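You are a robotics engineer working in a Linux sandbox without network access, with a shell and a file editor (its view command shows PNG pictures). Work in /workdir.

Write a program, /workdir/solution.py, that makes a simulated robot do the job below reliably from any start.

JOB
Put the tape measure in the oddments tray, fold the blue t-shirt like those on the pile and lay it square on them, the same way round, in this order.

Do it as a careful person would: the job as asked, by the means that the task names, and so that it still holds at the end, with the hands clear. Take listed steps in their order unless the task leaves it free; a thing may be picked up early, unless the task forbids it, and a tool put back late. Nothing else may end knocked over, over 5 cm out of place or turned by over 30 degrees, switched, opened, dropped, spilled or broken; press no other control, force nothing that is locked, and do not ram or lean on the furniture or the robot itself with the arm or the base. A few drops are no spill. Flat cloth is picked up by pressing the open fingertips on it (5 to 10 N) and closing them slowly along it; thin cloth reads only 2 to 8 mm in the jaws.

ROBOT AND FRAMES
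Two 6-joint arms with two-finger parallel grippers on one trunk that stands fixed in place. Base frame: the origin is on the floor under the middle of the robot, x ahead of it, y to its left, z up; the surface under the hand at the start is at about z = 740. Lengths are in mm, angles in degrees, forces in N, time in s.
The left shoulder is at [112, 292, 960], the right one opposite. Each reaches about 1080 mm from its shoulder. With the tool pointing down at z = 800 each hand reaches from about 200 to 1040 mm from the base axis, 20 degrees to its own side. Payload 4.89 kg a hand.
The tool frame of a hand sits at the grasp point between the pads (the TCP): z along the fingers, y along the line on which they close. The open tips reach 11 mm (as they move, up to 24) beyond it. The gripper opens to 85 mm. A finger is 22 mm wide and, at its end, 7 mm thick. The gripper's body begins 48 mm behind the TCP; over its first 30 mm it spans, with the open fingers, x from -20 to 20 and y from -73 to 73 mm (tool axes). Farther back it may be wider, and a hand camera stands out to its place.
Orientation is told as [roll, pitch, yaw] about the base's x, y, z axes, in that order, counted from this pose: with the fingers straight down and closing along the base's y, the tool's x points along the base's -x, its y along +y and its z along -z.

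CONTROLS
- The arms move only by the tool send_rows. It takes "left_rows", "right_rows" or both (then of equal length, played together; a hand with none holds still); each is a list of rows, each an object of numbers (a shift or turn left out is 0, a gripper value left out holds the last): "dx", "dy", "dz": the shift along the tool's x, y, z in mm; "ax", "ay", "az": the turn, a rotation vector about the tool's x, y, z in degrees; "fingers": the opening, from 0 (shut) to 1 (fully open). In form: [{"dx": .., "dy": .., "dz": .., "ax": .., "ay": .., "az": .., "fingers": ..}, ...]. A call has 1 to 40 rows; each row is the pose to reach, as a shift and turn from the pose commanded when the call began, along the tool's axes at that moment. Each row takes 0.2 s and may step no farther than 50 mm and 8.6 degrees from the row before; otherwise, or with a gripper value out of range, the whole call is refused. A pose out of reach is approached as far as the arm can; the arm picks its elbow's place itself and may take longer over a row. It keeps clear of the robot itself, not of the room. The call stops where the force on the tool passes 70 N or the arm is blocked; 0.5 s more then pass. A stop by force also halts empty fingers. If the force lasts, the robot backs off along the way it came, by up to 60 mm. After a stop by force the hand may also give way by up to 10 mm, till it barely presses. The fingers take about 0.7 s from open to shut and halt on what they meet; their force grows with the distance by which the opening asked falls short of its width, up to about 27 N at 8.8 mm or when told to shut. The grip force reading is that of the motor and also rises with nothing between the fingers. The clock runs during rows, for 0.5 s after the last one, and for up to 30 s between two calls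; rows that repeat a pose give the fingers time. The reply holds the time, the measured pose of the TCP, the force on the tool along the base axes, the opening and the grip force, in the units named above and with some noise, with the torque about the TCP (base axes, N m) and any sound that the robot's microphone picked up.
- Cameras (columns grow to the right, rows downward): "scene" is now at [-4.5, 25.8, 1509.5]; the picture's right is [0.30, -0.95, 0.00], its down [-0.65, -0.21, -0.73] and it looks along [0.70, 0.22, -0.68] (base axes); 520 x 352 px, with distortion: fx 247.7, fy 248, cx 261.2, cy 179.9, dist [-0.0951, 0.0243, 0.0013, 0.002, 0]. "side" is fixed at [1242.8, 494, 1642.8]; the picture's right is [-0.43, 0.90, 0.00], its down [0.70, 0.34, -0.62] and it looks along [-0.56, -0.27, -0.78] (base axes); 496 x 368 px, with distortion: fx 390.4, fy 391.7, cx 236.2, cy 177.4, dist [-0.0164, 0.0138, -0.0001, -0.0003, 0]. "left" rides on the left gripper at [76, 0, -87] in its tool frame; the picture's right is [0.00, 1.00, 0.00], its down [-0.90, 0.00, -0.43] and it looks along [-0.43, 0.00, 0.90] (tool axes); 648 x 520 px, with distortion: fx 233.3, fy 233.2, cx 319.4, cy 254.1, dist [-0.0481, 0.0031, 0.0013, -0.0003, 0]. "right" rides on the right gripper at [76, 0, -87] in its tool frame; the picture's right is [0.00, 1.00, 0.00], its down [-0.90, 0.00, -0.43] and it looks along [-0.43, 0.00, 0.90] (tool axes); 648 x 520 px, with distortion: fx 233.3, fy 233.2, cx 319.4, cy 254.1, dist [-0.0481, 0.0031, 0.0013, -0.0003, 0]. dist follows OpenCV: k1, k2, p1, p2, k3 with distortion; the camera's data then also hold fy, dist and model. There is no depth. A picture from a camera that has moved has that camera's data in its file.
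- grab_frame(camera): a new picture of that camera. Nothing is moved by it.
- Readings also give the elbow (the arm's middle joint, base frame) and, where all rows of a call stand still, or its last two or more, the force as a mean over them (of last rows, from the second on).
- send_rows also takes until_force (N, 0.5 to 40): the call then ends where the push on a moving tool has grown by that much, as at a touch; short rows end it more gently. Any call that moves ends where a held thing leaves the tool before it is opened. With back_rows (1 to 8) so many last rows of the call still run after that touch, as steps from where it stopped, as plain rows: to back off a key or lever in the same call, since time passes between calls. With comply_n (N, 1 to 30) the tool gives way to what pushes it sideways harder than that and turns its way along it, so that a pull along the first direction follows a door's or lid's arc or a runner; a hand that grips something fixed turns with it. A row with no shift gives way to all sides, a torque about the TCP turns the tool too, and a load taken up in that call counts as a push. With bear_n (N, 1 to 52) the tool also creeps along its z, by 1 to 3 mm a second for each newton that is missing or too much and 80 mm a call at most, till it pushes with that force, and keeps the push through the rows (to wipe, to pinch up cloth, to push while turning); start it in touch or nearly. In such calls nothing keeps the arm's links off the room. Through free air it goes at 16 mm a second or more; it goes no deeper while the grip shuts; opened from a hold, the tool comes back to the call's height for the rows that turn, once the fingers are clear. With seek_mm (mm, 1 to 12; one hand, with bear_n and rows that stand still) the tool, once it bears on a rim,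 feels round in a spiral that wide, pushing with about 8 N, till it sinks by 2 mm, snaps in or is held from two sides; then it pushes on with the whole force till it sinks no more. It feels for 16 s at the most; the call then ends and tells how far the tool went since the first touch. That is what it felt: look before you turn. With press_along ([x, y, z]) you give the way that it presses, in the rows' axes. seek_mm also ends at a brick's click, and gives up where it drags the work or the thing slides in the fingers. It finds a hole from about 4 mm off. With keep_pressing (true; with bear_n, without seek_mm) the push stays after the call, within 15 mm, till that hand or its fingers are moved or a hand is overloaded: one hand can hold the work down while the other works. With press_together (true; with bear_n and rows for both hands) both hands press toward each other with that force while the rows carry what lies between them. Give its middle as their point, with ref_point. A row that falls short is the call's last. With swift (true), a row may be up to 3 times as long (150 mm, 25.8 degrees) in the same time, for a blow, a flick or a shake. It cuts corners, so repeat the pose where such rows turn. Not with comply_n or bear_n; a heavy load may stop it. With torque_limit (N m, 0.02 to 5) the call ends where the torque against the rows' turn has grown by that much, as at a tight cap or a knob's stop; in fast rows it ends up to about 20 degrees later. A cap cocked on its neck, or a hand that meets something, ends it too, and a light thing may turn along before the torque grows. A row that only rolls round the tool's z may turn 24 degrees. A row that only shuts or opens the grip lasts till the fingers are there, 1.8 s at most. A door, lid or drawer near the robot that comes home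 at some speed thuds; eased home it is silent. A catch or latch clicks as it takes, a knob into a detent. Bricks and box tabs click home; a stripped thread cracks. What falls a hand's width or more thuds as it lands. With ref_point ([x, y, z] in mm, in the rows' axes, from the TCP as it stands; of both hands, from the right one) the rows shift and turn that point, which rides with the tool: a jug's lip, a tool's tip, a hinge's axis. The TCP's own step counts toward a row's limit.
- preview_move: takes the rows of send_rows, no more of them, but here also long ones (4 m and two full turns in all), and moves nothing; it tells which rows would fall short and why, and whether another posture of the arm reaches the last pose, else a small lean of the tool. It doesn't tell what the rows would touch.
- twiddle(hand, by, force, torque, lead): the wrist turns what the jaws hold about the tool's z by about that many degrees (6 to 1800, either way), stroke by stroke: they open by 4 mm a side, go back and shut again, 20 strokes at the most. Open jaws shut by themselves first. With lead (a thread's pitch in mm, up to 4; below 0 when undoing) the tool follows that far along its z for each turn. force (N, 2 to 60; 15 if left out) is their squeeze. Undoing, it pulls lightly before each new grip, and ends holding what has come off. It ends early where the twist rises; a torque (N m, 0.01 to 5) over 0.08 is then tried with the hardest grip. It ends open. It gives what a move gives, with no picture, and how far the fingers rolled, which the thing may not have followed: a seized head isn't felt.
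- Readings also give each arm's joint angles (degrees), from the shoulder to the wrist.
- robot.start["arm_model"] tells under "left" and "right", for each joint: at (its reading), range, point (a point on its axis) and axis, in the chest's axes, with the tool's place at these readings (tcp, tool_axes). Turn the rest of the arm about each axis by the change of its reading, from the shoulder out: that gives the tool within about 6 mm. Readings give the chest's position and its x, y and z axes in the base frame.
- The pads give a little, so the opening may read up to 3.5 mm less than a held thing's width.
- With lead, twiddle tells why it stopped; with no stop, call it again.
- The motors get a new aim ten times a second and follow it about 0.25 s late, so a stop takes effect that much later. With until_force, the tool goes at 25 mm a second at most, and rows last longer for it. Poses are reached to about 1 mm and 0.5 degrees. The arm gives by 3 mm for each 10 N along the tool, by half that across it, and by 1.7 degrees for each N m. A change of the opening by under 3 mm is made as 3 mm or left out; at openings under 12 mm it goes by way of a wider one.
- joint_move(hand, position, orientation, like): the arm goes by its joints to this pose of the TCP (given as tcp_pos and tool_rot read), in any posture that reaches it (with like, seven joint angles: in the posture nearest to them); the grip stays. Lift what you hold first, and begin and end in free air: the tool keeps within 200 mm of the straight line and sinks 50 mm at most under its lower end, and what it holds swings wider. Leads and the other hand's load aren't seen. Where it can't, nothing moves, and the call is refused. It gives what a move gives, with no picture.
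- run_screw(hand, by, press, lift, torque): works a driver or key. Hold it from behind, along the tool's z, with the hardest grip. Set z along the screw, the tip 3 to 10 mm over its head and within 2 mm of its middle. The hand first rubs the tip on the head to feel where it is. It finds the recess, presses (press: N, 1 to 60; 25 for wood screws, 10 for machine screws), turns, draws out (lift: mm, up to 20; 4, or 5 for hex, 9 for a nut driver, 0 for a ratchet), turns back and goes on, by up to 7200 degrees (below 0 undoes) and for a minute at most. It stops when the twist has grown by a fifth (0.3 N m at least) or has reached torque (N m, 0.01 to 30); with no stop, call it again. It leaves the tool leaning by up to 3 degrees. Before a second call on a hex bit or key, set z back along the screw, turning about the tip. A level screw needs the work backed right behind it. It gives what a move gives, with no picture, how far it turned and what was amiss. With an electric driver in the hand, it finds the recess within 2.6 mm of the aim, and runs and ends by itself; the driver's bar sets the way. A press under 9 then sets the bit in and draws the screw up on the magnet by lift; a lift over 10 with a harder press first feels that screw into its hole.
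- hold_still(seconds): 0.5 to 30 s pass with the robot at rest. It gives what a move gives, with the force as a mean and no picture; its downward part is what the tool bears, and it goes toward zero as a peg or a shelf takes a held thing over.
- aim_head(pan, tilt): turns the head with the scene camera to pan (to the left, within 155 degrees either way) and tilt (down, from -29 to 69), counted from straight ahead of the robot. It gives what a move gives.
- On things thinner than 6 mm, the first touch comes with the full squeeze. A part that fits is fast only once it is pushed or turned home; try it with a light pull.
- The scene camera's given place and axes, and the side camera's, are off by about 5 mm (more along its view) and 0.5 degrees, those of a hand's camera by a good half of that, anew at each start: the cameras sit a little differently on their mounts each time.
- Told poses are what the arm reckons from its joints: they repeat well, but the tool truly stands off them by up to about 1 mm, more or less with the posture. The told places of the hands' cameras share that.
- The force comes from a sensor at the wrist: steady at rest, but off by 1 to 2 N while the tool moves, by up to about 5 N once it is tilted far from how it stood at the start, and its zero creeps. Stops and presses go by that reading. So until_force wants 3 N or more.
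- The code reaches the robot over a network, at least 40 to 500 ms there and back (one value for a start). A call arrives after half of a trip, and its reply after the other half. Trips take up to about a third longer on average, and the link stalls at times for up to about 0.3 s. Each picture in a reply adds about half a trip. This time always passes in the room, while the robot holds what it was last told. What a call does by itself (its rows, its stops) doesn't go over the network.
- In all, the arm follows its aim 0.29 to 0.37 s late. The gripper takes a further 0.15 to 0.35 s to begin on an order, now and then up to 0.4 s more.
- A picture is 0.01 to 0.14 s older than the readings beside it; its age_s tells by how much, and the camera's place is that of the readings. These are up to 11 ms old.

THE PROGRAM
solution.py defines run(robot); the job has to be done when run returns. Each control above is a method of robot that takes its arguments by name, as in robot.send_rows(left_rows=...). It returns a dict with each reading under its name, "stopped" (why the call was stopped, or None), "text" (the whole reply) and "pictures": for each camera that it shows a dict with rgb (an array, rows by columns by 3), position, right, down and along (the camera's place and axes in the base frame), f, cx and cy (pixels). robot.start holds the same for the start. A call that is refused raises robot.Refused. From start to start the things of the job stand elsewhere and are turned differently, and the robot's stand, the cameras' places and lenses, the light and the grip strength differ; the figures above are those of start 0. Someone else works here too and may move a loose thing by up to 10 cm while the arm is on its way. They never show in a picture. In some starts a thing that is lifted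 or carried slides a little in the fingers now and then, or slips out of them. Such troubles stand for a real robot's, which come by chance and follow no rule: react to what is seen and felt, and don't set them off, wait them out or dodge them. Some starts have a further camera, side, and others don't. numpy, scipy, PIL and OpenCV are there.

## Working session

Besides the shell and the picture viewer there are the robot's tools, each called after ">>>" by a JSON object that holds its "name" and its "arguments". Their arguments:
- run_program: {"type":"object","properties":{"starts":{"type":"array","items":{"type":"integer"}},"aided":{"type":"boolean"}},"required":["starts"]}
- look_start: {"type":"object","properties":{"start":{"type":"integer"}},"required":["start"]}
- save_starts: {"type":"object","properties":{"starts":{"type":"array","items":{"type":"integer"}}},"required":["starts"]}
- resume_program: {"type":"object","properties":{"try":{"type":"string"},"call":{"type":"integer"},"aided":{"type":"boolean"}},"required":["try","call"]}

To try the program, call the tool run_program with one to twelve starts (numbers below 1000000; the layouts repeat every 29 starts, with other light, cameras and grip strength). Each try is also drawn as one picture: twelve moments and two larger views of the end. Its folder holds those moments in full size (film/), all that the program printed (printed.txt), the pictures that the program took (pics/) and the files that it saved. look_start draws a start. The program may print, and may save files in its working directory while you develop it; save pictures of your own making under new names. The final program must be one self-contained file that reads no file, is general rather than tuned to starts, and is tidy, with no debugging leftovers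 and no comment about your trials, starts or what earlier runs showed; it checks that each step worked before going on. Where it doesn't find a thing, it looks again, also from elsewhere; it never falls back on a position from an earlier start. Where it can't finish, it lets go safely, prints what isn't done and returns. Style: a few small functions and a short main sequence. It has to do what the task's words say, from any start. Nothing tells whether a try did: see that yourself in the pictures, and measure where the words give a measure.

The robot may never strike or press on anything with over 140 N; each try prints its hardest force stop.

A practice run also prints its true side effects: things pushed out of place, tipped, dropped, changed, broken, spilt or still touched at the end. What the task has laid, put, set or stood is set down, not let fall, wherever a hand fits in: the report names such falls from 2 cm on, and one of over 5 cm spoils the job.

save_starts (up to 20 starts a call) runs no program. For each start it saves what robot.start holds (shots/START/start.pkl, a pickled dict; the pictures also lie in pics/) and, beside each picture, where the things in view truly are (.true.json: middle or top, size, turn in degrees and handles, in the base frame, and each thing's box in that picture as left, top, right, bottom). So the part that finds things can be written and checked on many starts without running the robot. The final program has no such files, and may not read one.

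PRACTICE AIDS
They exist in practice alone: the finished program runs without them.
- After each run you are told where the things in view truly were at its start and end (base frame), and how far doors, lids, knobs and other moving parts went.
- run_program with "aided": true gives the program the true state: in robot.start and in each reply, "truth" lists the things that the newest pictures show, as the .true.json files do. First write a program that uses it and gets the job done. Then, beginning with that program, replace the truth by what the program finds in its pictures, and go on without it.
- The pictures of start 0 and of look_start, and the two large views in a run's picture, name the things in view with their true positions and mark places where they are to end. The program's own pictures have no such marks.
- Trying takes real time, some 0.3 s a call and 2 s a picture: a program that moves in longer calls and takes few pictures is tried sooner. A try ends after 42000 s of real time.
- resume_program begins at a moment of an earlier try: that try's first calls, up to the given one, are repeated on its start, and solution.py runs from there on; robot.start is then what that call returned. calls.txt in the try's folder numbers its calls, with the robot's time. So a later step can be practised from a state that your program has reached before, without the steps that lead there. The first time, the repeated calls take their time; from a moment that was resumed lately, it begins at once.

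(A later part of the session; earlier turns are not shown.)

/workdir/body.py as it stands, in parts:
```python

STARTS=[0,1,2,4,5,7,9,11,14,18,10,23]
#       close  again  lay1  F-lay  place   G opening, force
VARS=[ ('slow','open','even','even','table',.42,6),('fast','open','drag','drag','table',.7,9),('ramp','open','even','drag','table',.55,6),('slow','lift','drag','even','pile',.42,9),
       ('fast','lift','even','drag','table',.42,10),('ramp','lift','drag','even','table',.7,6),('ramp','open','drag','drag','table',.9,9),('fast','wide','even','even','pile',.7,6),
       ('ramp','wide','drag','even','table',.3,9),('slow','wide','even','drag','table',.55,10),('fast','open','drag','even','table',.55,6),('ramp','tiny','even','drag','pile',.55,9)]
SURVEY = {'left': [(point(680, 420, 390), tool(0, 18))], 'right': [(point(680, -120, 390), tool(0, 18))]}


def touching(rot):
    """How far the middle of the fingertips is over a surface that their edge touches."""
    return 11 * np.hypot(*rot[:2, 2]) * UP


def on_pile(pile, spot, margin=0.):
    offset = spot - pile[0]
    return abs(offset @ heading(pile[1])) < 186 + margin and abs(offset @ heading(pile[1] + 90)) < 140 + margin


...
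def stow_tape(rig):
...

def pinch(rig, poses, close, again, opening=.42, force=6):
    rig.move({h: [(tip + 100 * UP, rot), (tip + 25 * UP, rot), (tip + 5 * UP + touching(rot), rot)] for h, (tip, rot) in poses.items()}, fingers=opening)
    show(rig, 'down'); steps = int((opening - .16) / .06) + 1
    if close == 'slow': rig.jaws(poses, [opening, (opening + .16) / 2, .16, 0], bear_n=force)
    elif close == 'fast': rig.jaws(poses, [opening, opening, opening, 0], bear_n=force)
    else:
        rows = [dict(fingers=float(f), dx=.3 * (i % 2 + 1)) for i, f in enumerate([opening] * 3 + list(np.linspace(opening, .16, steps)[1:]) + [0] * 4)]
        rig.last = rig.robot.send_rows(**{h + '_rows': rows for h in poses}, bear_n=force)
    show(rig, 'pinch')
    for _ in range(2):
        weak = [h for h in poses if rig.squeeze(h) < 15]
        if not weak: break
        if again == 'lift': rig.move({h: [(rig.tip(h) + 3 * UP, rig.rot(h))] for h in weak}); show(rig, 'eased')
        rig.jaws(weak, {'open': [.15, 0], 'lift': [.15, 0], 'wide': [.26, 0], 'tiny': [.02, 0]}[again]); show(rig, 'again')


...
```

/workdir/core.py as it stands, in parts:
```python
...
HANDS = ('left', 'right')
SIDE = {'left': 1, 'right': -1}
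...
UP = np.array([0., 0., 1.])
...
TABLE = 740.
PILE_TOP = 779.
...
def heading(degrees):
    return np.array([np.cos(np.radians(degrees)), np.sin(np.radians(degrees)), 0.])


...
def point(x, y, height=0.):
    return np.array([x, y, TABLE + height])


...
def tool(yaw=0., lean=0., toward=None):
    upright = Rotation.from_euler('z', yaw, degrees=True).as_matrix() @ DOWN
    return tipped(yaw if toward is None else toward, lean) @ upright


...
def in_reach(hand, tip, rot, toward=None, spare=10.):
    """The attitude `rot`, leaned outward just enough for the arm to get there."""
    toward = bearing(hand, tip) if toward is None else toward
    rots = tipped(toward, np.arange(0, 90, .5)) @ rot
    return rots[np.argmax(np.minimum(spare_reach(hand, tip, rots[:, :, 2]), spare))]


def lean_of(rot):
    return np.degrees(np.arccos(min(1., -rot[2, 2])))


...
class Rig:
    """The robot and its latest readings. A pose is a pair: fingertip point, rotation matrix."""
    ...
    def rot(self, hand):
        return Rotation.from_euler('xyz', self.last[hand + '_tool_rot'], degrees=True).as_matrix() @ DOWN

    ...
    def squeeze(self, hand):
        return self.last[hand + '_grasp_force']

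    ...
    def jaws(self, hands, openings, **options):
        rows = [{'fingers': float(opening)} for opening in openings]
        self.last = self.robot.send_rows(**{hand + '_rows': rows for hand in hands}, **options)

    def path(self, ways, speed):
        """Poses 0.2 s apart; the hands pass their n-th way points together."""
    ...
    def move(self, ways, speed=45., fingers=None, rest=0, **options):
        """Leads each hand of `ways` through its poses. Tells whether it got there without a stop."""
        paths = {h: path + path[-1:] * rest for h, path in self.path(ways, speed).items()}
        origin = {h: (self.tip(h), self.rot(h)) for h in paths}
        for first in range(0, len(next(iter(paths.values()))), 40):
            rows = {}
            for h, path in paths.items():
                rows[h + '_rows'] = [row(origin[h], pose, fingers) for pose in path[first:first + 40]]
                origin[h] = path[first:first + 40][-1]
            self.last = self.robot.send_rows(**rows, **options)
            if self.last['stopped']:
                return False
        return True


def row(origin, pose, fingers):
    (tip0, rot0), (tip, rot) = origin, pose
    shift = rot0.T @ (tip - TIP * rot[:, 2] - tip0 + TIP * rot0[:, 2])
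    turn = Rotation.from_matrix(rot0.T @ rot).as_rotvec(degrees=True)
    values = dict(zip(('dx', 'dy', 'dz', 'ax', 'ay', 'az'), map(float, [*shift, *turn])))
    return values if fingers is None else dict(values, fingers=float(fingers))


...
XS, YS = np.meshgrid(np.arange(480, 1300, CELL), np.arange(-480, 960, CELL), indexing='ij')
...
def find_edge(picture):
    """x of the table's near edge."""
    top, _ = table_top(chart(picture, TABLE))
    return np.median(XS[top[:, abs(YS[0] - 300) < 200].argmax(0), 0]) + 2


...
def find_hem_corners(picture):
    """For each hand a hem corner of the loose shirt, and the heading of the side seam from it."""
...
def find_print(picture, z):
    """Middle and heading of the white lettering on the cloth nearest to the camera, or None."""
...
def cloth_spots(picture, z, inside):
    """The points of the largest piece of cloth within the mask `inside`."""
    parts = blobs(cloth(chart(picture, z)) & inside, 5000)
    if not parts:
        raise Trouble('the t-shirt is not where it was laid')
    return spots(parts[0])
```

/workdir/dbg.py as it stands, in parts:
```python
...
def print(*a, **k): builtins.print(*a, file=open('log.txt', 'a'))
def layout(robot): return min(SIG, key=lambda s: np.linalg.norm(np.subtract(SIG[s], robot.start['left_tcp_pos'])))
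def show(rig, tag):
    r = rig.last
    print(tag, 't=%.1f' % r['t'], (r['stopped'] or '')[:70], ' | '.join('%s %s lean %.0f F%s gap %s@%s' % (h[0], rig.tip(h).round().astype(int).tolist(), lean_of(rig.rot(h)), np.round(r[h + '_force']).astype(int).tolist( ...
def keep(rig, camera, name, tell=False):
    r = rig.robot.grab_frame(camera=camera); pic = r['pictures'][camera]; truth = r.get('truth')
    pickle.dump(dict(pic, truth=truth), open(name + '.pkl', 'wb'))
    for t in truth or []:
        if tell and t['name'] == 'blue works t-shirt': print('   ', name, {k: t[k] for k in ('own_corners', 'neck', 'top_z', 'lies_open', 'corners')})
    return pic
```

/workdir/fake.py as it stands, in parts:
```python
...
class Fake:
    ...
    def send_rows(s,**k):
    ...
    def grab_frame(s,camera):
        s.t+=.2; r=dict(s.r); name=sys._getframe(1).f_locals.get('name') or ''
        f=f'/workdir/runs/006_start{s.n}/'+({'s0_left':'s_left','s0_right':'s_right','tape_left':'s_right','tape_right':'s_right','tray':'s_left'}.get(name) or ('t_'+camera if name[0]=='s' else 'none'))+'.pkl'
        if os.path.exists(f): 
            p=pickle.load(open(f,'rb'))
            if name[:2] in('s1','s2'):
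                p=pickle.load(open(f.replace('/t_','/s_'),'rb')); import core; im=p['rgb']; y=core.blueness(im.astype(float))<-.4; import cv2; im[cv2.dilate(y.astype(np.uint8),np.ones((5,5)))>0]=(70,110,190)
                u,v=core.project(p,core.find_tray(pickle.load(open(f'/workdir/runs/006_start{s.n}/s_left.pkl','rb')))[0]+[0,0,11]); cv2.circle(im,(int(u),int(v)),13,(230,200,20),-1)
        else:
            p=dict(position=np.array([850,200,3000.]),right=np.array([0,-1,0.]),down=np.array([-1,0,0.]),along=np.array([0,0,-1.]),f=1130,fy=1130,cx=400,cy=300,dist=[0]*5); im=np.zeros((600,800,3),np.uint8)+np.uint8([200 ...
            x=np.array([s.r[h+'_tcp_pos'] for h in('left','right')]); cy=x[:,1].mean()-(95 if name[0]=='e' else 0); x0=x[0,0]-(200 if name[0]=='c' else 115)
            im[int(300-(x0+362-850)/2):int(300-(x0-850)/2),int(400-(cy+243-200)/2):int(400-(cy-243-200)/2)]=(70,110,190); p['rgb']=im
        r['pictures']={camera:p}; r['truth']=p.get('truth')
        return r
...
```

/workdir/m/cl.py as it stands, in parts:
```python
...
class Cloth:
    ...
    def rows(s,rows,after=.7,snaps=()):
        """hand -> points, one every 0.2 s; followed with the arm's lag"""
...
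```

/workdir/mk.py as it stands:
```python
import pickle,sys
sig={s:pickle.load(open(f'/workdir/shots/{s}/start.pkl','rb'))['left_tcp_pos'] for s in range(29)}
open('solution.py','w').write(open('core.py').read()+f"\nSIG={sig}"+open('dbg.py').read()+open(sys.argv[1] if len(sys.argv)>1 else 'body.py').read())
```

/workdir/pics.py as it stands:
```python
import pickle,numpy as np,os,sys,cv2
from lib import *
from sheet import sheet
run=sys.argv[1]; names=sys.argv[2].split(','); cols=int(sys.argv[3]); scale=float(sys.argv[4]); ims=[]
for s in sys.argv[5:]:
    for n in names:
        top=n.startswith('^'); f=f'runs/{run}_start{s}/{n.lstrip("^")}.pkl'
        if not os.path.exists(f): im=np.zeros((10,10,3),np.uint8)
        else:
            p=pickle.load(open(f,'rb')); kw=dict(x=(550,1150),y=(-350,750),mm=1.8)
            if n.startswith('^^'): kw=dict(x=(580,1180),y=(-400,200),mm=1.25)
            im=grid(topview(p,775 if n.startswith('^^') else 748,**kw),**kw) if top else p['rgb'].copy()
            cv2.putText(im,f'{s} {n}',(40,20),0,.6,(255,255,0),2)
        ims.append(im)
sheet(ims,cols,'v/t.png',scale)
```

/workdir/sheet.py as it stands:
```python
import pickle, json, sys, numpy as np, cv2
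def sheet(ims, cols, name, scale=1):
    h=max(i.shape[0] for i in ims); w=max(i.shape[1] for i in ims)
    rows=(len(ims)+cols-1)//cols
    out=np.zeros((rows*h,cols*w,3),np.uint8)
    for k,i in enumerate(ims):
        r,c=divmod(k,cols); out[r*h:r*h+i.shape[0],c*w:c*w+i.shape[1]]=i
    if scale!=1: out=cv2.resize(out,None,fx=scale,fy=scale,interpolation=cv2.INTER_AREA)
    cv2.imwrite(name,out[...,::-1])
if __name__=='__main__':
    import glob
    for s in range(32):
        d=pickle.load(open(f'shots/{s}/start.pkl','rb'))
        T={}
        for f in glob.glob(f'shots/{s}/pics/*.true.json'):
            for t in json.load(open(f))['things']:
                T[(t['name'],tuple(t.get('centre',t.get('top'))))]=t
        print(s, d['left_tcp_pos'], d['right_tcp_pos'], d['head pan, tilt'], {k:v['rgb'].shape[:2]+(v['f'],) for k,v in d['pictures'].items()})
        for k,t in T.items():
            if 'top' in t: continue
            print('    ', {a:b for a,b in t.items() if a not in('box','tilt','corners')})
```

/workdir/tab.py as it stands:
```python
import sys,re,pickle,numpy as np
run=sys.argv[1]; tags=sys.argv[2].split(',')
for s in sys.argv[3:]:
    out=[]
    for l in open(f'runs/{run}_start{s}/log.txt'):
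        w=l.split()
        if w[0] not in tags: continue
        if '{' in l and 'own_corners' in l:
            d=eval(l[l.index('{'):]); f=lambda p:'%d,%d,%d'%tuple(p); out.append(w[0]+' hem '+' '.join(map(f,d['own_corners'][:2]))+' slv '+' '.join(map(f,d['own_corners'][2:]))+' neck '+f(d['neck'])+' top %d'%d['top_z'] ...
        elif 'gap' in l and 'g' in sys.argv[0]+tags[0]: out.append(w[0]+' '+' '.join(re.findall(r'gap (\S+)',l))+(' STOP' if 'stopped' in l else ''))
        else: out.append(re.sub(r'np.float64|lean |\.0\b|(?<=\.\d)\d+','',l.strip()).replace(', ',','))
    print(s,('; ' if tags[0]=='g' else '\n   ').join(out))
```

View /workdir/v/t.png

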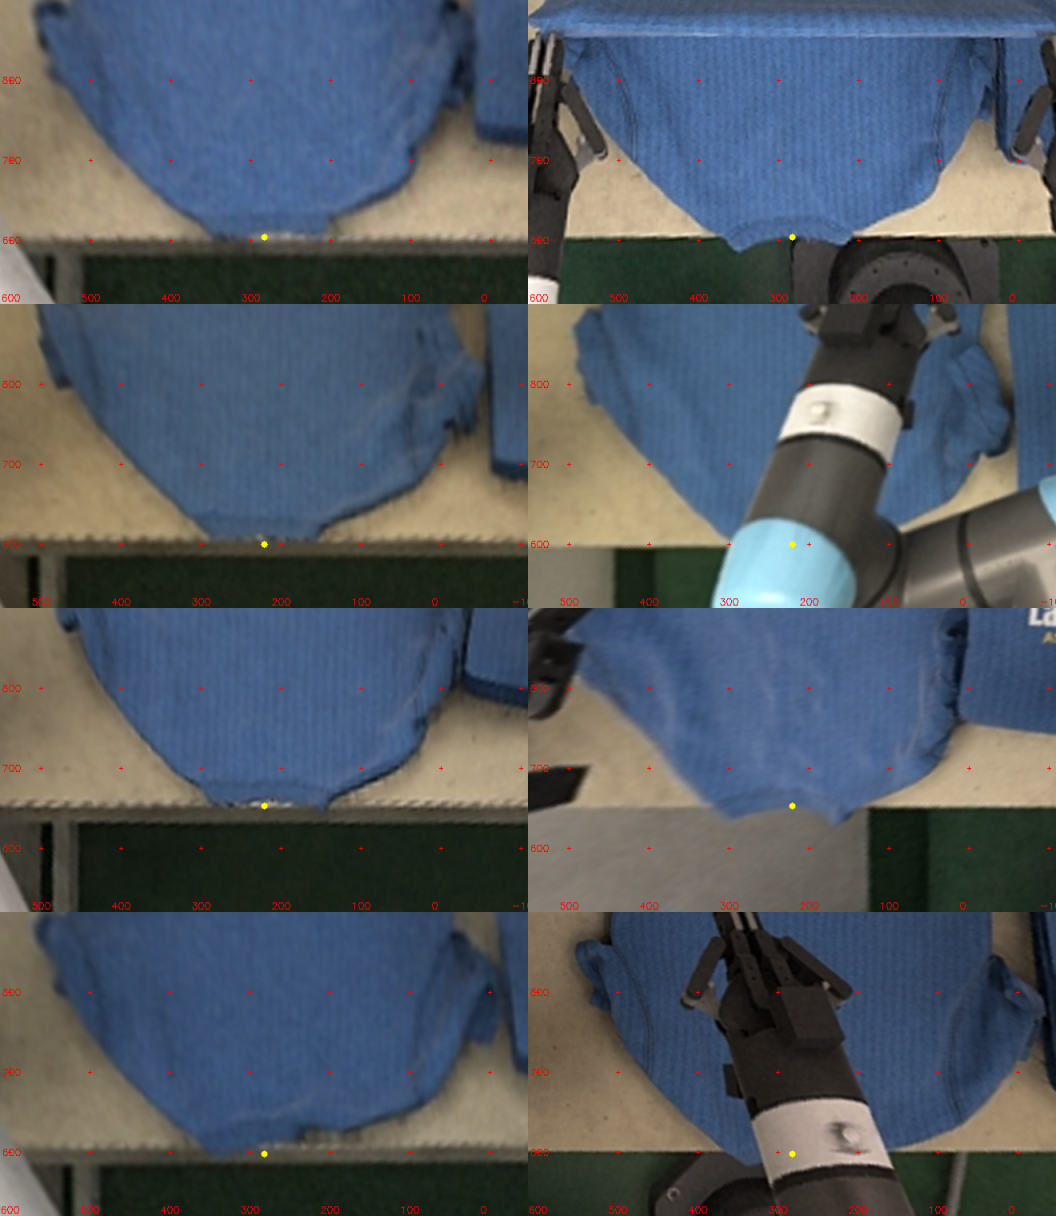

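```bash
cd /workdir; python3 - <<'E'
s=open('old/body007.py').read()
a=s.index('SURVEY ='); b=s.index('def pinch(')
head='''

STARTS=[0,1,2,4,5,7,9,11,14,18,10,23]
#       close   hem-s  g   G yaw, opening, force, dz, pull
VARS=[ ('fast', 38, 280,  25, .7, 9, 10, 8), ('tiny', 38, 280, -20, .55, 9, 15, 8), ('short', 28, 285, 25, .42, 9, 20, 8), ('tiny', 48, 270, 25, .7, 6, 0, 15),
       ('fast', 28, 285, -20, .55, 6, 15, 15), ('ramp', 38, 275, 25, .7, 6, 10, 3), ('ramp', 38, 275, -20, .9, 9, 0, 8), ('short', 48, 270, 25, .55, 9, 25, 8),
       ('tiny', 28, 275, -20, .7, 9, 10, 15), ('ramp', 28, 285, 25, .42, 9, 20, 15), ('fast', 38, 275, -20, .42, 6, 20, 8), ('short', 38, 280, 0, .7, 9, 10, 3)]
'''
tail='''def pinch(rig, poses, close, opening={'left': .42, 'right': .42}, force=6):
    rig.move({h: [(tip + 100 * UP, rot), (tip + 25 * UP, rot), (tip + 5 * UP + touching(rot), rot)] for h, (tip, rot) in poses.items()}, fingers=opening)
    show(rig, 'down'); rows = {}
    for h in poses:
        op = opening[h]
        if close == 'ramp': rows[h + '_rows'] = [dict(fingers=float(f), dx=.3 * (i % 2 + 1)) for i, f in enumerate([op] * 3 + list(np.linspace(op, .16, 8)[1:]) + [.02] * 3)]
        else: rows[h + '_rows'] = [dict(fingers=f) for f in {'fast': [op, op, op, 0], 'tiny': [op, op, op, .02, 0], 'short': [op, op, op, .02]}[close]]
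    rig.last = rig.robot.send_rows(**rows, bear_n=force); show(rig, 'pinch')
    if close in ('ramp', 'short'): rig.jaws(poses, [0]); show(rig, 'shut')
    weak = [h for h in poses if rig.squeeze(h) < 15]
    if weak: rig.jaws(weak, [.02, 0]); show(rig, 'again')


def let_go(rig, opening=.4):
    rig.jaws(HANDS, [opening])
    return {h: [(rig.tip(h) - 25 * rig.rot(h)[:, 2] + 45 * UP, rig.rot(h))] for h in HANDS}


def run(robot):
    rig = Rig(robot); close, inset, g, g_yaw, g_open, g_force, dz, pull = var = VARS[STARTS.index(layout(robot))]; print('variant', var)
    left, pile, tray = stow_tape(rig); pc, py = pile; PU, PL = heading(py), heading(py + 90)
    edge = find_edge(left); side = pc + 143 * PL + np.linspace(-186, 160, 30)[:, None] * PU; pile_left = side[side[:, 0] < edge + 380, 1].max()
    poses = {}
    for h, (corner, yaw) in find_hem_corners(left).items():
        tip = corner - 27 * SIDE[h] * heading(yaw + 90) + 14 * heading(yaw)
        poses[h] = tip, in_reach(h, tip + 25 * UP, tool(yaw), yaw)
    pinch(rig, poses, close)
    cy = max(pile_left + 245, side[np.argmin(abs(side[:, 0] - edge - 350)), 1] + 255); print('edge', edge, 'cy', cy)
    yaws = {'left': 0, 'right': 0}
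    def across(way, span, y):
        return {h: [(point(x, y + SIDE[h] * span / 2, z), tool(yaws[h], lean, 0)) for x, z, lean in way] for h in HANDS}
    x0 = edge - 20
    ways = across([(800, 340, 25), (720, 620, 42), (x0 + 20, 690, 45), (x0, 690, 45)], 450, cy)
    rig.move({h: [(poses[h][0] + 60 * UP, poses[h][1])] + ways[h] for h in HANDS}, rest=2); show(rig, 'hang')
    way = [(x0, 655, 45), (edge + 110, 590, 45)]; height = 325
    for n in range(3):
        rig.move(across(way + [(edge + 378, height, 45)], 450, cy), speed=40); way = []
        collar = np.percentile(cloth_spots(keep(rig, 'scene', 'b_scene'), TABLE + 3, (abs(YS - cy) < 110) & (XS < edge + 250))[:, 0], .3); print('collar', height, collar - edge)
        if collar > edge + 6 or n == 2: break
        height += np.clip(edge + 26 - collar, 25, 50)
    show(rig, 'turn'); keep(rig, 'side', 'b', 1)
    xh = collar + inset + 11
    rig.move(across([(edge + 378, 275, 45), (xh + 135, 130, 25), (xh, 16, 20)], 450, cy), speed=42); show(rig, 'hem')
    up = let_go(rig)
    rig.move({h: up[h] + [(point(edge + 220, cy + SIDE[h] * 150, 300), tool(0, 22))] for h in HANDS})
    views = {h: keep(rig, h, 'c_' + h) for h in HANDS}; keep(rig, 'side', 'c', 1)
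    shirt = cloth_spots(views['left'], TABLE + 12, (XS > edge - 20) & (XS < edge + 480) & (YS > cy - 230))
    band = lambda y: shirt[abs(shirt[:, 1] - y) < 12, 0]
    far = {h: band(cy + SIDE[h] * 195).max() for h in HANDS}
    rim = shirt[abs(shirt[:, 0] - far['left'] + 35) < 15, 1].max(); print('fold', far, 'left rim', rim - cy)
    poses = {}
    for h in HANDS:
        tip = point(far[h] - 16, cy + SIDE[h] * 217, 2); yaws[h] = 0 if h == 'left' else 25
        poses[h] = tip, in_reach(h, tip + 25 * UP, tool(yaws[h]), yaws[h])
        if lean_of(poses[h][1]) > 25:
            yaws[h] = -138; poses[h] = tip, in_reach(h, tip + 25 * UP, tool(-138), 38)
    pinch(rig, poses, close)
    line = pile_left + 78; c2 = line - 141; xf = edge + 20; span = 426
    top = across([(edge + 300, 200, 30), (edge + 330, 430, 45)], span, cy)
    x1 = min(xf + 460, 60 + np.sqrt(1068 ** 2 - (420 - c2 - span / 2) ** 2), 60 + np.sqrt(1068 ** 2 - (420 + c2 - span / 2) ** 2)); print('x1', x1, xf, c2)
    way = across([(x1, 440, 45)], span, c2)
    rig.move({h: [(poses[h][0] + [-10, 0, 60], poses[h][1])] + top[h] + way[h] for h in HANDS}, rest=2); show(rig, 'fhang'); keep(rig, 'side', 'd', 1); keep(rig, 'scene', 'd_scene')
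    way = across([(x1, 405, 45), (x1 - 40, 320, 45), (xf + 120, 128, 25), (xf, 18, 20)], span, c2)
    for h in HANDS:
        if on_pile(pile, way[h][-1][0], 25): way[h][-1][0][2] += 39
    rig.move(way, speed=40); show(rig, 'flipped')
    up = let_go(rig)
    rig.move({h: up[h] + [(point(xf + 95, c2 + y, 330), tool(0, 20))] for h, y in zip(HANDS, (280, -10))})
    views = {h: keep(rig, h, 'e_' + h) for h in HANDS}; keep(rig, 'side', 'e', 1)
    shirt = cloth_spots(views['left'], TABLE + 8, (XS > edge - 30) & (XS < edge + 560)); near = band(line).min()
    mark, turn = find_print(views['right'], PILE_TOP + 3) or (point(near + 170, c2), 0)
    print('near', near, 'far', band(line).max() - near, 'rim', shirt[abs(shirt[:, 0] - near - 60) < 12, 1].max() - c2, 'print', mark[:2] - [near, c2], turn)
    F = point(max(near + 20, edge + 14), line, 2); G = point(near + g, max(mark[1] + 140 + (near + g - mark[0]) * np.radians(turn) * .7, line - 25), 2)
    RF, RG = tool(-10, 18), in_reach('right', G + 25 * UP, tool(g_yaw, 10, 25), 25)
    rig.move({'left': [(point(F[0], F[1] + 110, 200), RF)], 'right': [(point(G[0] - 30, G[1] - 90, 200), RG)]})
    pinch(rig, {'left': (F, RF), 'right': (G, RG)}, close, {'left': .42, 'right': g_open}, g_force); keep(rig, 'right', 'f_right')
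    span = np.linalg.norm(G - F) + pull; u = -186 + F[0] - near + 4
    def along(way):
        return {'left': [(pc + u * PU + l * PL + z * UP, tool(py - 10, 25 + lean / 2.4, py - 55)) for l, z, lean in way],
                'right': [(pc + (u + span) * PU + l * PL + (z + dz * min(z / 300, 1)) * UP, tool(py + g_yaw, lean, py + 63)) for l, z, lean in way]}
    way = along([(70, 300, 32), (49, 505, 37)])
    rig.move({'left': [(F + [0, -10, 70], RF)] + way['left'], 'right': [(G + [0, -10, 70], RG)] + way['right']}, rest=3); show(rig, 'line')
    keep(rig, 'side', 'g', 1); keep(rig, 'scene', 'g_scene'); keep(rig, 'left', 'g_left')
    rig.move(along([(49, 465, 37), (-140, 280, 37)]), speed=35); show(rig, 'half'); keep(rig, 'side', 'h', 1); keep(rig, 'scene', 'h_scene')
    rig.move(along([(0, 140, 26), (130, 22, 12)]), speed=35); show(rig, 'landed'); keep(rig, 'side', 'k', 1)
    up = let_go(rig, .35)
    rig.move({'left': up['left'] + [(point(pc[0] - 150, pc[1] + 330, 320), tool(-20, 18))], 'right': up['right'] + [(point(pc[0] - 70, pc[1], 380), tool(0, 12))]}); show(rig, 'end')
    keep(rig, 'side', 'm', 1); keep(rig, 'left', 'm_left'); keep(rig, 'right', 'm_right'); keep(rig, 'scene', 'm_scene')
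'''
open('body.py','w').write(head+s[a:b]+tail)
c=open('core.py').read()
c=c.replace("rows[h + '_rows'] = [row(origin[h], pose, fingers) for pose in path[first:first + 40]]","opening = fingers[h] if isinstance(fingers, dict) else fingers\n                rows[h + '_rows'] = [row(origin[h], pose, opening) for pose in path[first:first + 40]]")
open('core.py','w').write(c)
f=open('fake.py').read()
f=f.replace("x0=x[0,0]-(200 if name[0]=='c' else 115)","x0=x[0,0]-{'c':200,'b':360}.get(name[0],110)").replace("(95 if name[0]=='e' else 0)","(135 if name[0]=='e' else 0)")
open('fake.py','w').write(f)
E
python3 mk.py; python3 fake.py 0 1 2 4 5 7 11 14 18; ls runs | grep 006 | tr '\n' ' '
```

```text
  start 0 call 35 line [477] clear (47, 'link', 'w2') slack (0, 'right') low (905, 'upper') q7 51
0 t 97
1 t 99
2 t 107
4 t 103
5 t 98
7 t 106
11 t 101
14 t 106
18 t 107
006_start0 006_start1 006_start11 006_start14 006_start18 006_start2 006_start3 006_start4 006_start5 006_start7 006_start8 006_start9 
```

>>> {"name": "run_program", "arguments": {"starts": [0,1,2,4,5,7,9,11,14,18,10,23], "aided": true}}

```text
start 0: the program ran to its end; ended at 123 s after 66 calls; force stops 0; side effects: none; picture: runs/008_start0/film.png
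truly, at the start (base frame, mm): tape measure middle [867.0, -169.0, 790.0], turned -124.0 degrees; oddments tray top [700.0, 640.0, 744.0], turned -90.0 degrees; blue works t-shirt middle [940.0, 234.0, 759.0], its own corners (two of the hem, then the upper outer ends) [[830.0, 503.0, 742.0], [837.0, 32.0, 742.0], [1053.0, 230.0, 775.0], [1056.0, 219.0, 769.0]], the middle of its top edge [709.0, 161.0, 757.0], 34% lying open; oddments tray middle [700.0, 640.0, 752.0], turned -90.0 degrees; folded works t-shirt middle [907.0, -162.0, 769.0], turned -72.0 degrees; folded works t-shirt middle [911.0, -169.0, 749.0], turned -75.0 degrees
truly, at the end (base frame, mm): tape measure middle [703.0, 639.0, 755.0], turned -43.0 degrees; oddments tray top [700.0, 640.0, 744.0], turned -90.0 degrees; blue works t-shirt middle [842.0, -177.0, 789.0], its own corners (two of the hem, then the upper outer ends) [[661.0, -358.0, 760.0], [732.0, -127.0, 784.0], [955.0, -117.0, 780.0], [982.0, -161.0, 784.0]], the middle of its top edge [1078.0, -114.0, 781.0], 32% lying open; folded works t-shirt middle [907.0, -162.0, 769.0], turned -72.0 degrees; folded works t-shirt middle [911.0, -169.0, 749.0], turned -75.0 degrees

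start 1: the program ran to its end; ended at 119 s after 61 calls; force stops 0; side effects: none; picture: runs/008_start1/film.png
truly, at the start (base frame, mm): tape measure middle [812.0, -167.0, 790.0], turned -136.0 degrees; oddments tray top [700.0, 640.0, 744.0], turned -90.0 degrees; blue works t-shirt middle [902.0, 288.0, 759.0], its own corners (two of the hem, then the upper outer ends) [[778.0, 552.0, 742.0], [809.0, 82.0, 742.0], [1015.0, 291.0, 775.0], [1019.0, 280.0, 769.0]], the middle of its top edge [675.0, 203.0, 757.0], 34% lying open; oddments tray middle [700.0, 640.0, 752.0], turned -90.0 degrees
truly, at the end (base frame, mm): tape measure middle [698.0, 646.0, 755.0], turned -54.0 degrees; oddments tray top [700.0, 640.0, 744.0], turned -90.0 degrees; blue works t-shirt middle [824.0, -165.0, 798.0], its own corners (two of the hem, then the upper outer ends) [[682.0, -233.0, 784.0], [735.0, -89.0, 798.0], [933.0, -177.0, 780.0], [950.0, -174.0, 802.0]], the middle of its top edge [1043.0, -170.0, 781.0], 28% lying open; folded works t-shirt middle [852.0, -169.0, 769.0], turned -85.0 degrees; folded works t-shirt middle [857.0, -172.0, 749.0], turned -88.0 degrees

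start 2: the program ran to its end; ended at 135 s after 68 calls; force stops 1, the hardest at 70 N; side effects: none; picture: runs/008_start2/film.png
truly, at the start (base frame, mm): tape measure middle [834.0, -80.0, 790.0], turned -137.0 degrees; oddments tray top [700.0, 740.0, 744.0], turned -90.0 degrees; blue works t-shirt middle [928.0, 385.0, 759.0], its own corners (two of the hem, then the upper outer ends) [[796.0, 645.0, 742.0], [841.0, 176.0, 742.0], [1041.0, 392.0, 775.0], [1045.0, 381.0, 769.0]], the middle of its top edge [704.0, 294.0, 757.0], 34% lying open; folded works t-shirt middle [874.0, -82.0, 769.0], turned -86.0 degrees; folded works t-shirt middle [879.0, -86.0, 749.0], turned -89.0 degrees; oddments tray middle [700.0, 740.0, 752.0], turned -90.0 degrees
truly, at the end (base frame, mm): tape measure middle [703.0, 743.0, 755.0], turned -59.0 degrees; oddments tray top [700.0, 740.0, 744.0], turned -90.0 degrees; blue works t-shirt middle [833.0, 211.0, 761.0], its own corners (two of the hem, then the upper outer ends) [[842.0, 329.0, 750.0], [768.0, 262.0, 742.0], [886.0, 183.0, 741.0], [824.0, 320.0, 774.0]], the middle of its top edge [962.0, 275.0, 742.0], 21% lying open; folded works t-shirt middle [874.0, -83.0, 769.0], turned -86.0 degrees; folded works t-shirt middle [879.0, -87.0, 749.0], turned -89.0 degrees

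start 4: the program ran to its end; ended at 129 s after 62 calls; force stops 0; side effects: none; picture: runs/008_start4/film.png
truly, at the start (base frame, mm): tape measure middle [850.0, -104.0, 790.0], turned -140.0 degrees; oddments tray top [700.0, 740.0, 744.0], turned -90.0 degrees; blue works t-shirt middle [863.0, 350.0, 759.0], its own corners (two of the hem, then the upper outer ends) [[746.0, 617.0, 742.0], [764.0, 147.0, 742.0], [976.0, 350.0, 775.0], [979.0, 339.0, 769.0]], the middle of its top edge [634.0, 272.0, 757.0], 34% lying open
truly, at the end (base frame, mm): tape measure middle [701.0, 739.0, 755.0], turned -62.0 degrees; oddments tray top [700.0, 740.0, 744.0], turned -90.0 degrees; blue works t-shirt middle [835.0, -112.0, 793.0], its own corners (two of the hem, then the upper outer ends) [[703.0, -153.0, 803.0], [707.0, -70.0, 775.0], [934.0, -88.0, 780.0], [975.0, -149.0, 784.0]], the middle of its top edge [987.0, -151.0, 794.0], 31% lying open; folded works t-shirt middle [889.0, -109.0, 769.0], turned -89.0 degrees; folded works t-shirt middle [896.0, -117.0, 749.0], turned -92.0 degrees

start 5: the program ran to its end; ended at 116 s after 61 calls; force stops 0; side effects: none; picture: runs/008_start5/film.png
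truly, at the start (base frame, mm): tape measure middle [778.0, -149.0, 790.0], turned -141.0 degrees; oddments tray top [700.0, 690.0, 744.0], turned -90.0 degrees; blue works t-shirt middle [860.0, 311.0, 759.0], its own corners (two of the hem, then the upper outer ends) [[744.0, 579.0, 742.0], [761.0, 108.0, 742.0], [973.0, 310.0, 775.0], [976.0, 299.0, 769.0]], the middle of its top edge [631.0, 234.0, 757.0], 34% lying open; oddments tray middle [700.0, 690.0, 752.0], turned -90.0 degrees; folded works t-shirt middle [818.0, -153.0, 769.0], turned -90.0 degrees; folded works t-shirt middle [824.0, -162.0, 749.0], turned -92.0 degrees
truly, at the end (base frame, mm): tape measure middle [702.0, 690.0, 755.0], turned -57.0 degrees; oddments tray top [700.0, 690.0, 744.0], turned -90.0 degrees; blue works t-shirt middle [785.0, -153.0, 792.0], its own corners (two of the hem, then the upper outer ends) [[598.0, -266.0, 747.0], [629.0, -152.0, 761.0], [890.0, -156.0, 784.0], [892.0, -175.0, 807.0]], the middle of its top edge [1010.0, -170.0, 771.0], 32% lying open; folded works t-shirt middle [818.0, -153.0, 769.0], turned -90.0 degrees; folded works t-shirt middle [824.0, -162.0, 749.0], turned -92.0 degrees

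start 7: the program ran to its end; ended at 127 s after 63 calls; force stops 0; side effects: none; picture: runs/008_start7/film.png
truly, at the start (base frame, mm): tape measure middle [807.0, -190.0, 790.0], turned -139.0 degrees; oddments tray top [700.0, 640.0, 744.0], turned -90.0 degrees; blue works t-shirt middle [890.0, 258.0, 759.0], its own corners (two of the hem, then the upper outer ends) [[854.0, 547.0, 742.0], [738.0, 91.0, 742.0], [999.0, 225.0, 775.0], [999.0, 214.0, 769.0]], the middle of its top edge [648.0, 248.0, 757.0], 35% lying open; oddments tray middle [700.0, 640.0, 752.0], turned -90.0 degrees; folded works t-shirt middle [847.0, -194.0, 769.0], turned -88.0 degrees
truly, at the end (base frame, mm): tape measure middle [700.0, 646.0, 755.0], turned -56.0 degrees; oddments tray top [700.0, 640.0, 744.0], turned -90.0 degrees; blue works t-shirt middle [800.0, -204.0, 796.0], its own corners (two of the hem, then the upper outer ends) [[695.0, -289.0, 800.0], [772.0, -140.0, 781.0], [882.0, -197.0, 780.0], [937.0, -238.0, 785.0]], the middle of its top edge [1020.0, -197.0, 781.0], 29% lying open; folded works t-shirt middle [844.0, -193.0, 769.0], turned -88.0 degrees; folded works t-shirt middle [852.0, -200.0, 749.0], turned -90.0 degrees

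start 9: the program ran to its end; ended at 167 s after 76 calls; force stops 0; side effects: none; picture: runs/008_start9/film.png
truly, at the start (base frame, mm): tape measure middle [898.0, -166.0, 790.0], turned -147.0 degrees; oddments tray top [750.0, 640.0, 744.0], turned -90.0 degrees; blue works t-shirt middle [946.0, 218.0, 759.0], its own corners (two of the hem, then the upper outer ends) [[847.0, 492.0, 742.0], [835.0, 21.0, 742.0], [1059.0, 210.0, 775.0], [1062.0, 199.0, 769.0]], the middle of its top edge [713.0, 154.0, 757.0], 34% lying open; oddments tray middle [750.0, 640.0, 752.0], turned -90.0 degrees
truly, at the end (base frame, mm): tape measure middle [749.0, 641.0, 755.0], turned -67.0 degrees; oddments tray top [750.0, 640.0, 744.0], turned -90.0 degrees; blue works t-shirt middle [941.0, -171.0, 797.0], its own corners (two of the hem, then the upper outer ends) [[1007.0, -87.0, 788.0], [932.0, -132.0, 795.0], [1027.0, -227.0, 780.0], [1007.0, -167.0, 799.0]], the middle of its top edge [1128.0, -209.0, 767.0], 30% lying open; folded works t-shirt middle [937.0, -175.0, 769.0], turned -96.0 degrees; folded works t-shirt middle [941.0, -188.0, 749.0], turned -98.0 degrees

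start 11: the program ran to its end; ended at 121 s after 64 calls; force stops 0; side effects: none; picture: runs/008_start11/film.png
truly, at the start (base frame, mm): tape measure middle [829.0, -144.0, 790.0], turned -134.0 degrees; oddments tray top [700.0, 690.0, 744.0], turned -90.0 degrees; blue works t-shirt middle [888.0, 302.0, 759.0], its own corners (two of the hem, then the upper outer ends) [[864.0, 593.0, 742.0], [730.0, 141.0, 742.0], [995.0, 265.0, 775.0], [995.0, 254.0, 769.0]], the middle of its top edge [646.0, 302.0, 757.0], 34% lying open; oddments tray middle [700.0, 690.0, 752.0], turned -90.0 degrees
truly, at the end (base frame, mm): tape measure middle [702.0, 690.0, 755.0], turned -53.0 degrees; oddments tray top [700.0, 690.0, 744.0], turned -90.0 degrees; blue works t-shirt middle [870.0, -149.0, 798.0], its own corners (two of the hem, then the upper outer ends) [[932.0, -66.0, 785.0], [822.0, -97.0, 781.0], [936.0, -135.0, 780.0], [969.0, -159.0, 796.0]], the middle of its top edge [1040.0, -162.0, 791.0], 28% lying open; folded works t-shirt middle [869.0, -144.0, 769.0], turned -82.0 degrees; folded works t-shirt middle [873.0, -144.0, 749.0], turned -85.0 degrees

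start 14: the program ran to its end; ended at 139 s after 65 calls; force stops 0; side effects: none; picture: runs/008_start14/film.png
truly, at the start (base frame, mm): tape measure middle [832.0, -35.0, 790.0], turned -148.0 degrees; oddments tray top [700.0, 740.0, 744.0], turned -90.0 degrees; blue works t-shirt middle [925.0, 337.0, 759.0], its own corners (two of the hem, then the upper outer ends) [[852.0, 619.0, 742.0], [795.0, 152.0, 742.0], [1036.0, 318.0, 775.0], [1038.0, 307.0, 769.0]], the middle of its top edge [686.0, 296.0, 757.0], 34% lying open
truly, at the end (base frame, mm): tape measure middle [698.0, 745.0, 755.0], turned -72.0 degrees; oddments tray top [700.0, 740.0, 744.0], turned -90.0 degrees; blue works t-shirt middle [926.0, -33.0, 799.0], its own corners (two of the hem, then the upper outer ends) [[935.0, 199.0, 751.0], [860.0, -153.0, 781.0], [1049.0, -79.0, 779.0], [1038.0, -81.0, 793.0]], the middle of its top edge [1062.0, -50.0, 798.0], 28% lying open; folded works t-shirt middle [871.0, -45.0, 769.0], turned -97.0 degrees; folded works t-shirt middle [874.0, -58.0, 749.0], turned -99.0 degrees

start 18: the program ran to its end; ended at 148 s after 63 calls; force stops 0; side effects: none; picture: runs/008_start18/film.png
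truly, at the start (base frame, mm): tape measure middle [792.0, -153.0, 790.0], turned -150.0 degrees; oddments tray top [700.0, 640.0, 744.0], turned -90.0 degrees; blue works t-shirt middle [857.0, 220.0, 759.0], its own corners (two of the hem, then the upper outer ends) [[744.0, 489.0, 742.0], [757.0, 18.0, 742.0], [971.0, 218.0, 775.0], [974.0, 207.0, 769.0]], the middle of its top edge [628.0, 144.0, 757.0], 34% lying open; oddments tray middle [700.0, 640.0, 752.0], turned -90.0 degrees
truly, at the end (base frame, mm): tape measure middle [699.0, 643.0, 755.0], turned -67.0 degrees; oddments tray top [700.0, 640.0, 744.0], turned -90.0 degrees; blue works t-shirt middle [810.0, -159.0, 793.0], its own corners (two of the hem, then the upper outer ends) [[554.0, -206.0, 733.0], [727.0, -26.0, 796.0], [956.0, -163.0, 784.0], [928.0, -211.0, 797.0]], the middle of its top edge [1020.0, -205.0, 762.0], 31% lying open; folded works t-shirt middle [830.0, -164.0, 769.0], turned -99.0 degrees; folded works t-shirt middle [833.0, -175.0, 749.0], turned -101.0 degrees

start 10: the program ran to its end; ended at 123 s after 62 calls; force stops 0; side effects: none; picture: runs/008_start10/film.png
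truly, at the start (base frame, mm): tape measure middle [875.0, -163.0, 790.0], turned -144.0 degrees; oddments tray top [750.0, 640.0, 744.0], turned -90.0 degrees; blue works t-shirt middle [946.0, 286.0, 759.0], its own corners (two of the hem, then the upper outer ends) [[821.0, 550.0, 742.0], [854.0, 80.0, 742.0], [1059.0, 289.0, 775.0], [1063.0, 278.0, 769.0]], the middle of its top edge [719.0, 201.0, 757.0], 34% lying open; oddments tray middle [750.0, 640.0, 752.0], turned -90.0 degrees
truly, at the end (base frame, mm): tape measure middle [751.0, 643.0, 755.0], turned -63.0 degrees; oddments tray top [750.0, 640.0, 744.0], turned -90.0 degrees; blue works t-shirt middle [857.0, -170.0, 791.0], its own corners (two of the hem, then the upper outer ends) [[663.0, -238.0, 741.0], [795.0, -79.0, 781.0], [973.0, -170.0, 780.0], [979.0, -174.0, 792.0]], the middle of its top edge [1062.0, -204.0, 798.0], 32% lying open; folded works t-shirt middle [914.0, -170.0, 769.0], turned -93.0 degrees; folded works t-shirt middle [919.0, -182.0, 749.0], turned -96.0 degrees

start 23: the program ran to its end; ended at 110 s after 63 calls; force stops 0; side effects: none; picture: runs/008_start23/film.png
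truly, at the start (base frame, mm): tape measure middle [761.0, -100.0, 790.0], turned -141.0 degrees; oddments tray top [700.0, 690.0, 744.0], turned -90.0 degrees; blue works t-shirt middle [928.0, 293.0, 759.0], its own corners (two of the hem, then the upper outer ends) [[852.0, 574.0, 742.0], [801.0, 106.0, 742.0], [1040.0, 276.0, 775.0], [1042.0, 265.0, 769.0]], the middle of its top edge [690.0, 249.0, 757.0], 34% lying open; folded works t-shirt middle [801.0, -105.0, 769.0], turned -90.0 degrees; folded works t-shirt middle [807.0, -114.0, 749.0], turned -93.0 degrees
truly, at the end (base frame, mm): tape measure middle [699.0, 696.0, 755.0], turned -59.0 degrees; oddments tray top [700.0, 690.0, 744.0], turned -90.0 degrees; blue works t-shirt middle [742.0, -108.0, 793.0], its own corners (two of the hem, then the upper outer ends) [[596.0, -175.0, 711.0], [599.0, -60.0, 750.0], [832.0, -92.0, 780.0], [823.0, -140.0, 807.0]], the middle of its top edge [937.0, -123.0, 795.0], 26% lying open; folded works t-shirt middle [801.0, -106.0, 769.0], turned -90.0 degrees; folded works t-shirt middle [807.0, -114.0, 749.0], turned -93.0 degrees
```

```bash
cd /workdir; python3 tab.py 008 collar,c,x1,d,e,near,g 0 1 2 4 5 7 9 11 14 18 10 23 | sed -E 's/ slv [0-9,-]+ [0-9,-]+//; s/ top [0-9]+//' | tr -s ' ' | tr '\n' ' ' | sed -E 's/ ([0-9]+ collar)/\n\1/g'; echo; python3 pics.py 008 ^^m_right 4 0.95 0 1 2 4 5 7 9 11 14 18 10 23
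```

```text
0 collar 325 4  collar 350 4  collar 375 10  c hem 647,496,742 648,13,742 neck 585,267,737  x1 1080 620 -55.2  d hem 1031,170,896 1036,-298,917 neck 1076,-46,823  e hem 843,173,742 819,-308,781 neck 959,-67,781  near 588 far 350 rim 233.2 print [171.3 -10.6] 2.3  g hem 683,-216,992 738,-130,808 neck 1043,-35,1156
1 collar 325 10  c hem 641,465,742 639,-5,743 neck 603,234,742  x1 1076 616 -79.5  d hem 1045,139,881 1049,-312,877 neck 1074,-94,818  e hem 871,140,752 906,-301,780 neck 981,-81,781  near 606 far 346 rim 223.5 print [177. 2.9] 3.0  g hem 679,-137,992 749,-96,815 neck 1043,-79,1150
2 collar 325 -18  collar 369 -14  collar 409 52  c hem 669,548,742 680,74,742 neck 625,344,742  x1 1078 618 0.2  d hem 719,609,742 738,131,742 neck 657,399,742  e hem 842,328,750 768,262,742 neck 962,275,742  near 712 far 266 rim 331.7 print [121.1 -85.6] 4.0  g hem 842,329,750 768,262,742 neck 962,275,742
4 collar 325 18  c hem 671,527,742 677,74,742 neck 598,297,742  x1 1080 620 -30  d hem 1022,170,906 1039,-262,928 neck 1075,-33,811  e hem 800,130,742 816,-265,766 neck 961,-62,781  near 592 far 354 rim 232 print [177.1 -11.3] -8.6  g hem 735,4,1033 720,-44,835 neck 1025,-3,1113
5 collar 325 14  c hem 630,457,742 644,-11,742 neck 602,245,742  x1 1080 620 -76  d hem 1044,134,874 999,-302,909 neck 1085,-85,834  e hem 864,127,742 828,-297,769 neck 940,-105,781  near 594 far 328 rim 226 print [161.2 -3.2] -5.9  g hem 634,-151,995 620,-138,798 neck 1020,-124,1155
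7 collar 325 24  c hem 657,451,742 652,-23,742 neck 594,225,742  x1 1078 618 -112.7  d hem 1014,88,883 1032,-345,898 neck 1086,-99,809  e hem 785,28,741 868,-346,773 neck 984,-93,781  near 598 far 356 rim 236.7 print [185.7 11.2] 4.0  g hem 669,-173,983 768,-129,820 neck 1015,-119,1150
9 collar 325 34  c hem 720,469,742 718,-15,742 neck 666,230,742  x1 1087.1 670 -85.6  d hem 1059,131,886 1016,-303,918 neck 1089,-61,793  e hem 876,119,742 863,-314,776 neck 1037,-77,781  near 650 far 350 rim 221.6 print [196.1 2.7] 0.9  g hem 1004,-115,1223 935,-27,910 neck 1133,-141,1158
11 collar 325 36  c hem 675,511,742 680,33,742 neck 618,291,742  x1 1082 622 -50.8  d hem 1055,171,884 1032,-281,906 neck 1064,-29,790  e hem 865,163,743 857,-282,786 neck 1014,-45,781  near 604 far 366 rim 218.8 print [197.4 14.5] 8.4  g hem 948,-64,1239 808,2,914 neck 1018,-33,1130
14 collar 325 -40  collar 375 -32  collar 425 36  c hem 659,606,742 668,123,742 neck 642,378,742  x1 1078 618 52.0  d hem 1018,284,875 1023,-177,888 neck 1066,98,833  e hem 866,297,742 854,-161,781 neck 920,106,760  near 588 far 318 rim 285.9 print [150. 25.3] 12.3  g hem 922,251,762 854,-154,781 neck 929,120,767
18 collar 325 16.1  c hem 650,497,742 650,47,742 neck 581,267,725  x1 1080 620 -61.4  d hem 1036,173,894 1045,-295,919 neck 1088,-54,808  e hem 787,159,743 828,-295,789 neck 961,-62,781  near 586 far 346 rim 231.4 print [175.6 -1.5] 0.9  g hem 660,-130,1007 735,-4,824 neck 1043,-151,1165
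10 collar 325 40  c hem 726,473,742 718,-6,742 neck 667,225,742  x1 1086.9 666 -86.3  d hem 1046,144,886 1046,-325,900 neck 1077,-74,797  e hem 850,104,742 895,-308,782 neck 1046,-85,781  near 648 far 364 rim 220.3 print [194.6 2.5] 0.9  g hem 704,-108,995 808,-70,822 neck 1094,-131,1133
23 collar 325 26  c hem 648,517,742 664,42,742 neck 601,297,742  x1 1072 612 -30  d hem 1018,205,913 1014,-265,923 neck 1039,20,823  e hem 748,202,742 828,-250,777 neck 913,63,751  near 566 far 322 rim 288 print [169.2 43.3] 24.2  g hem 617,-133,982 619,-24,804 neck 943,-77,1141 
```

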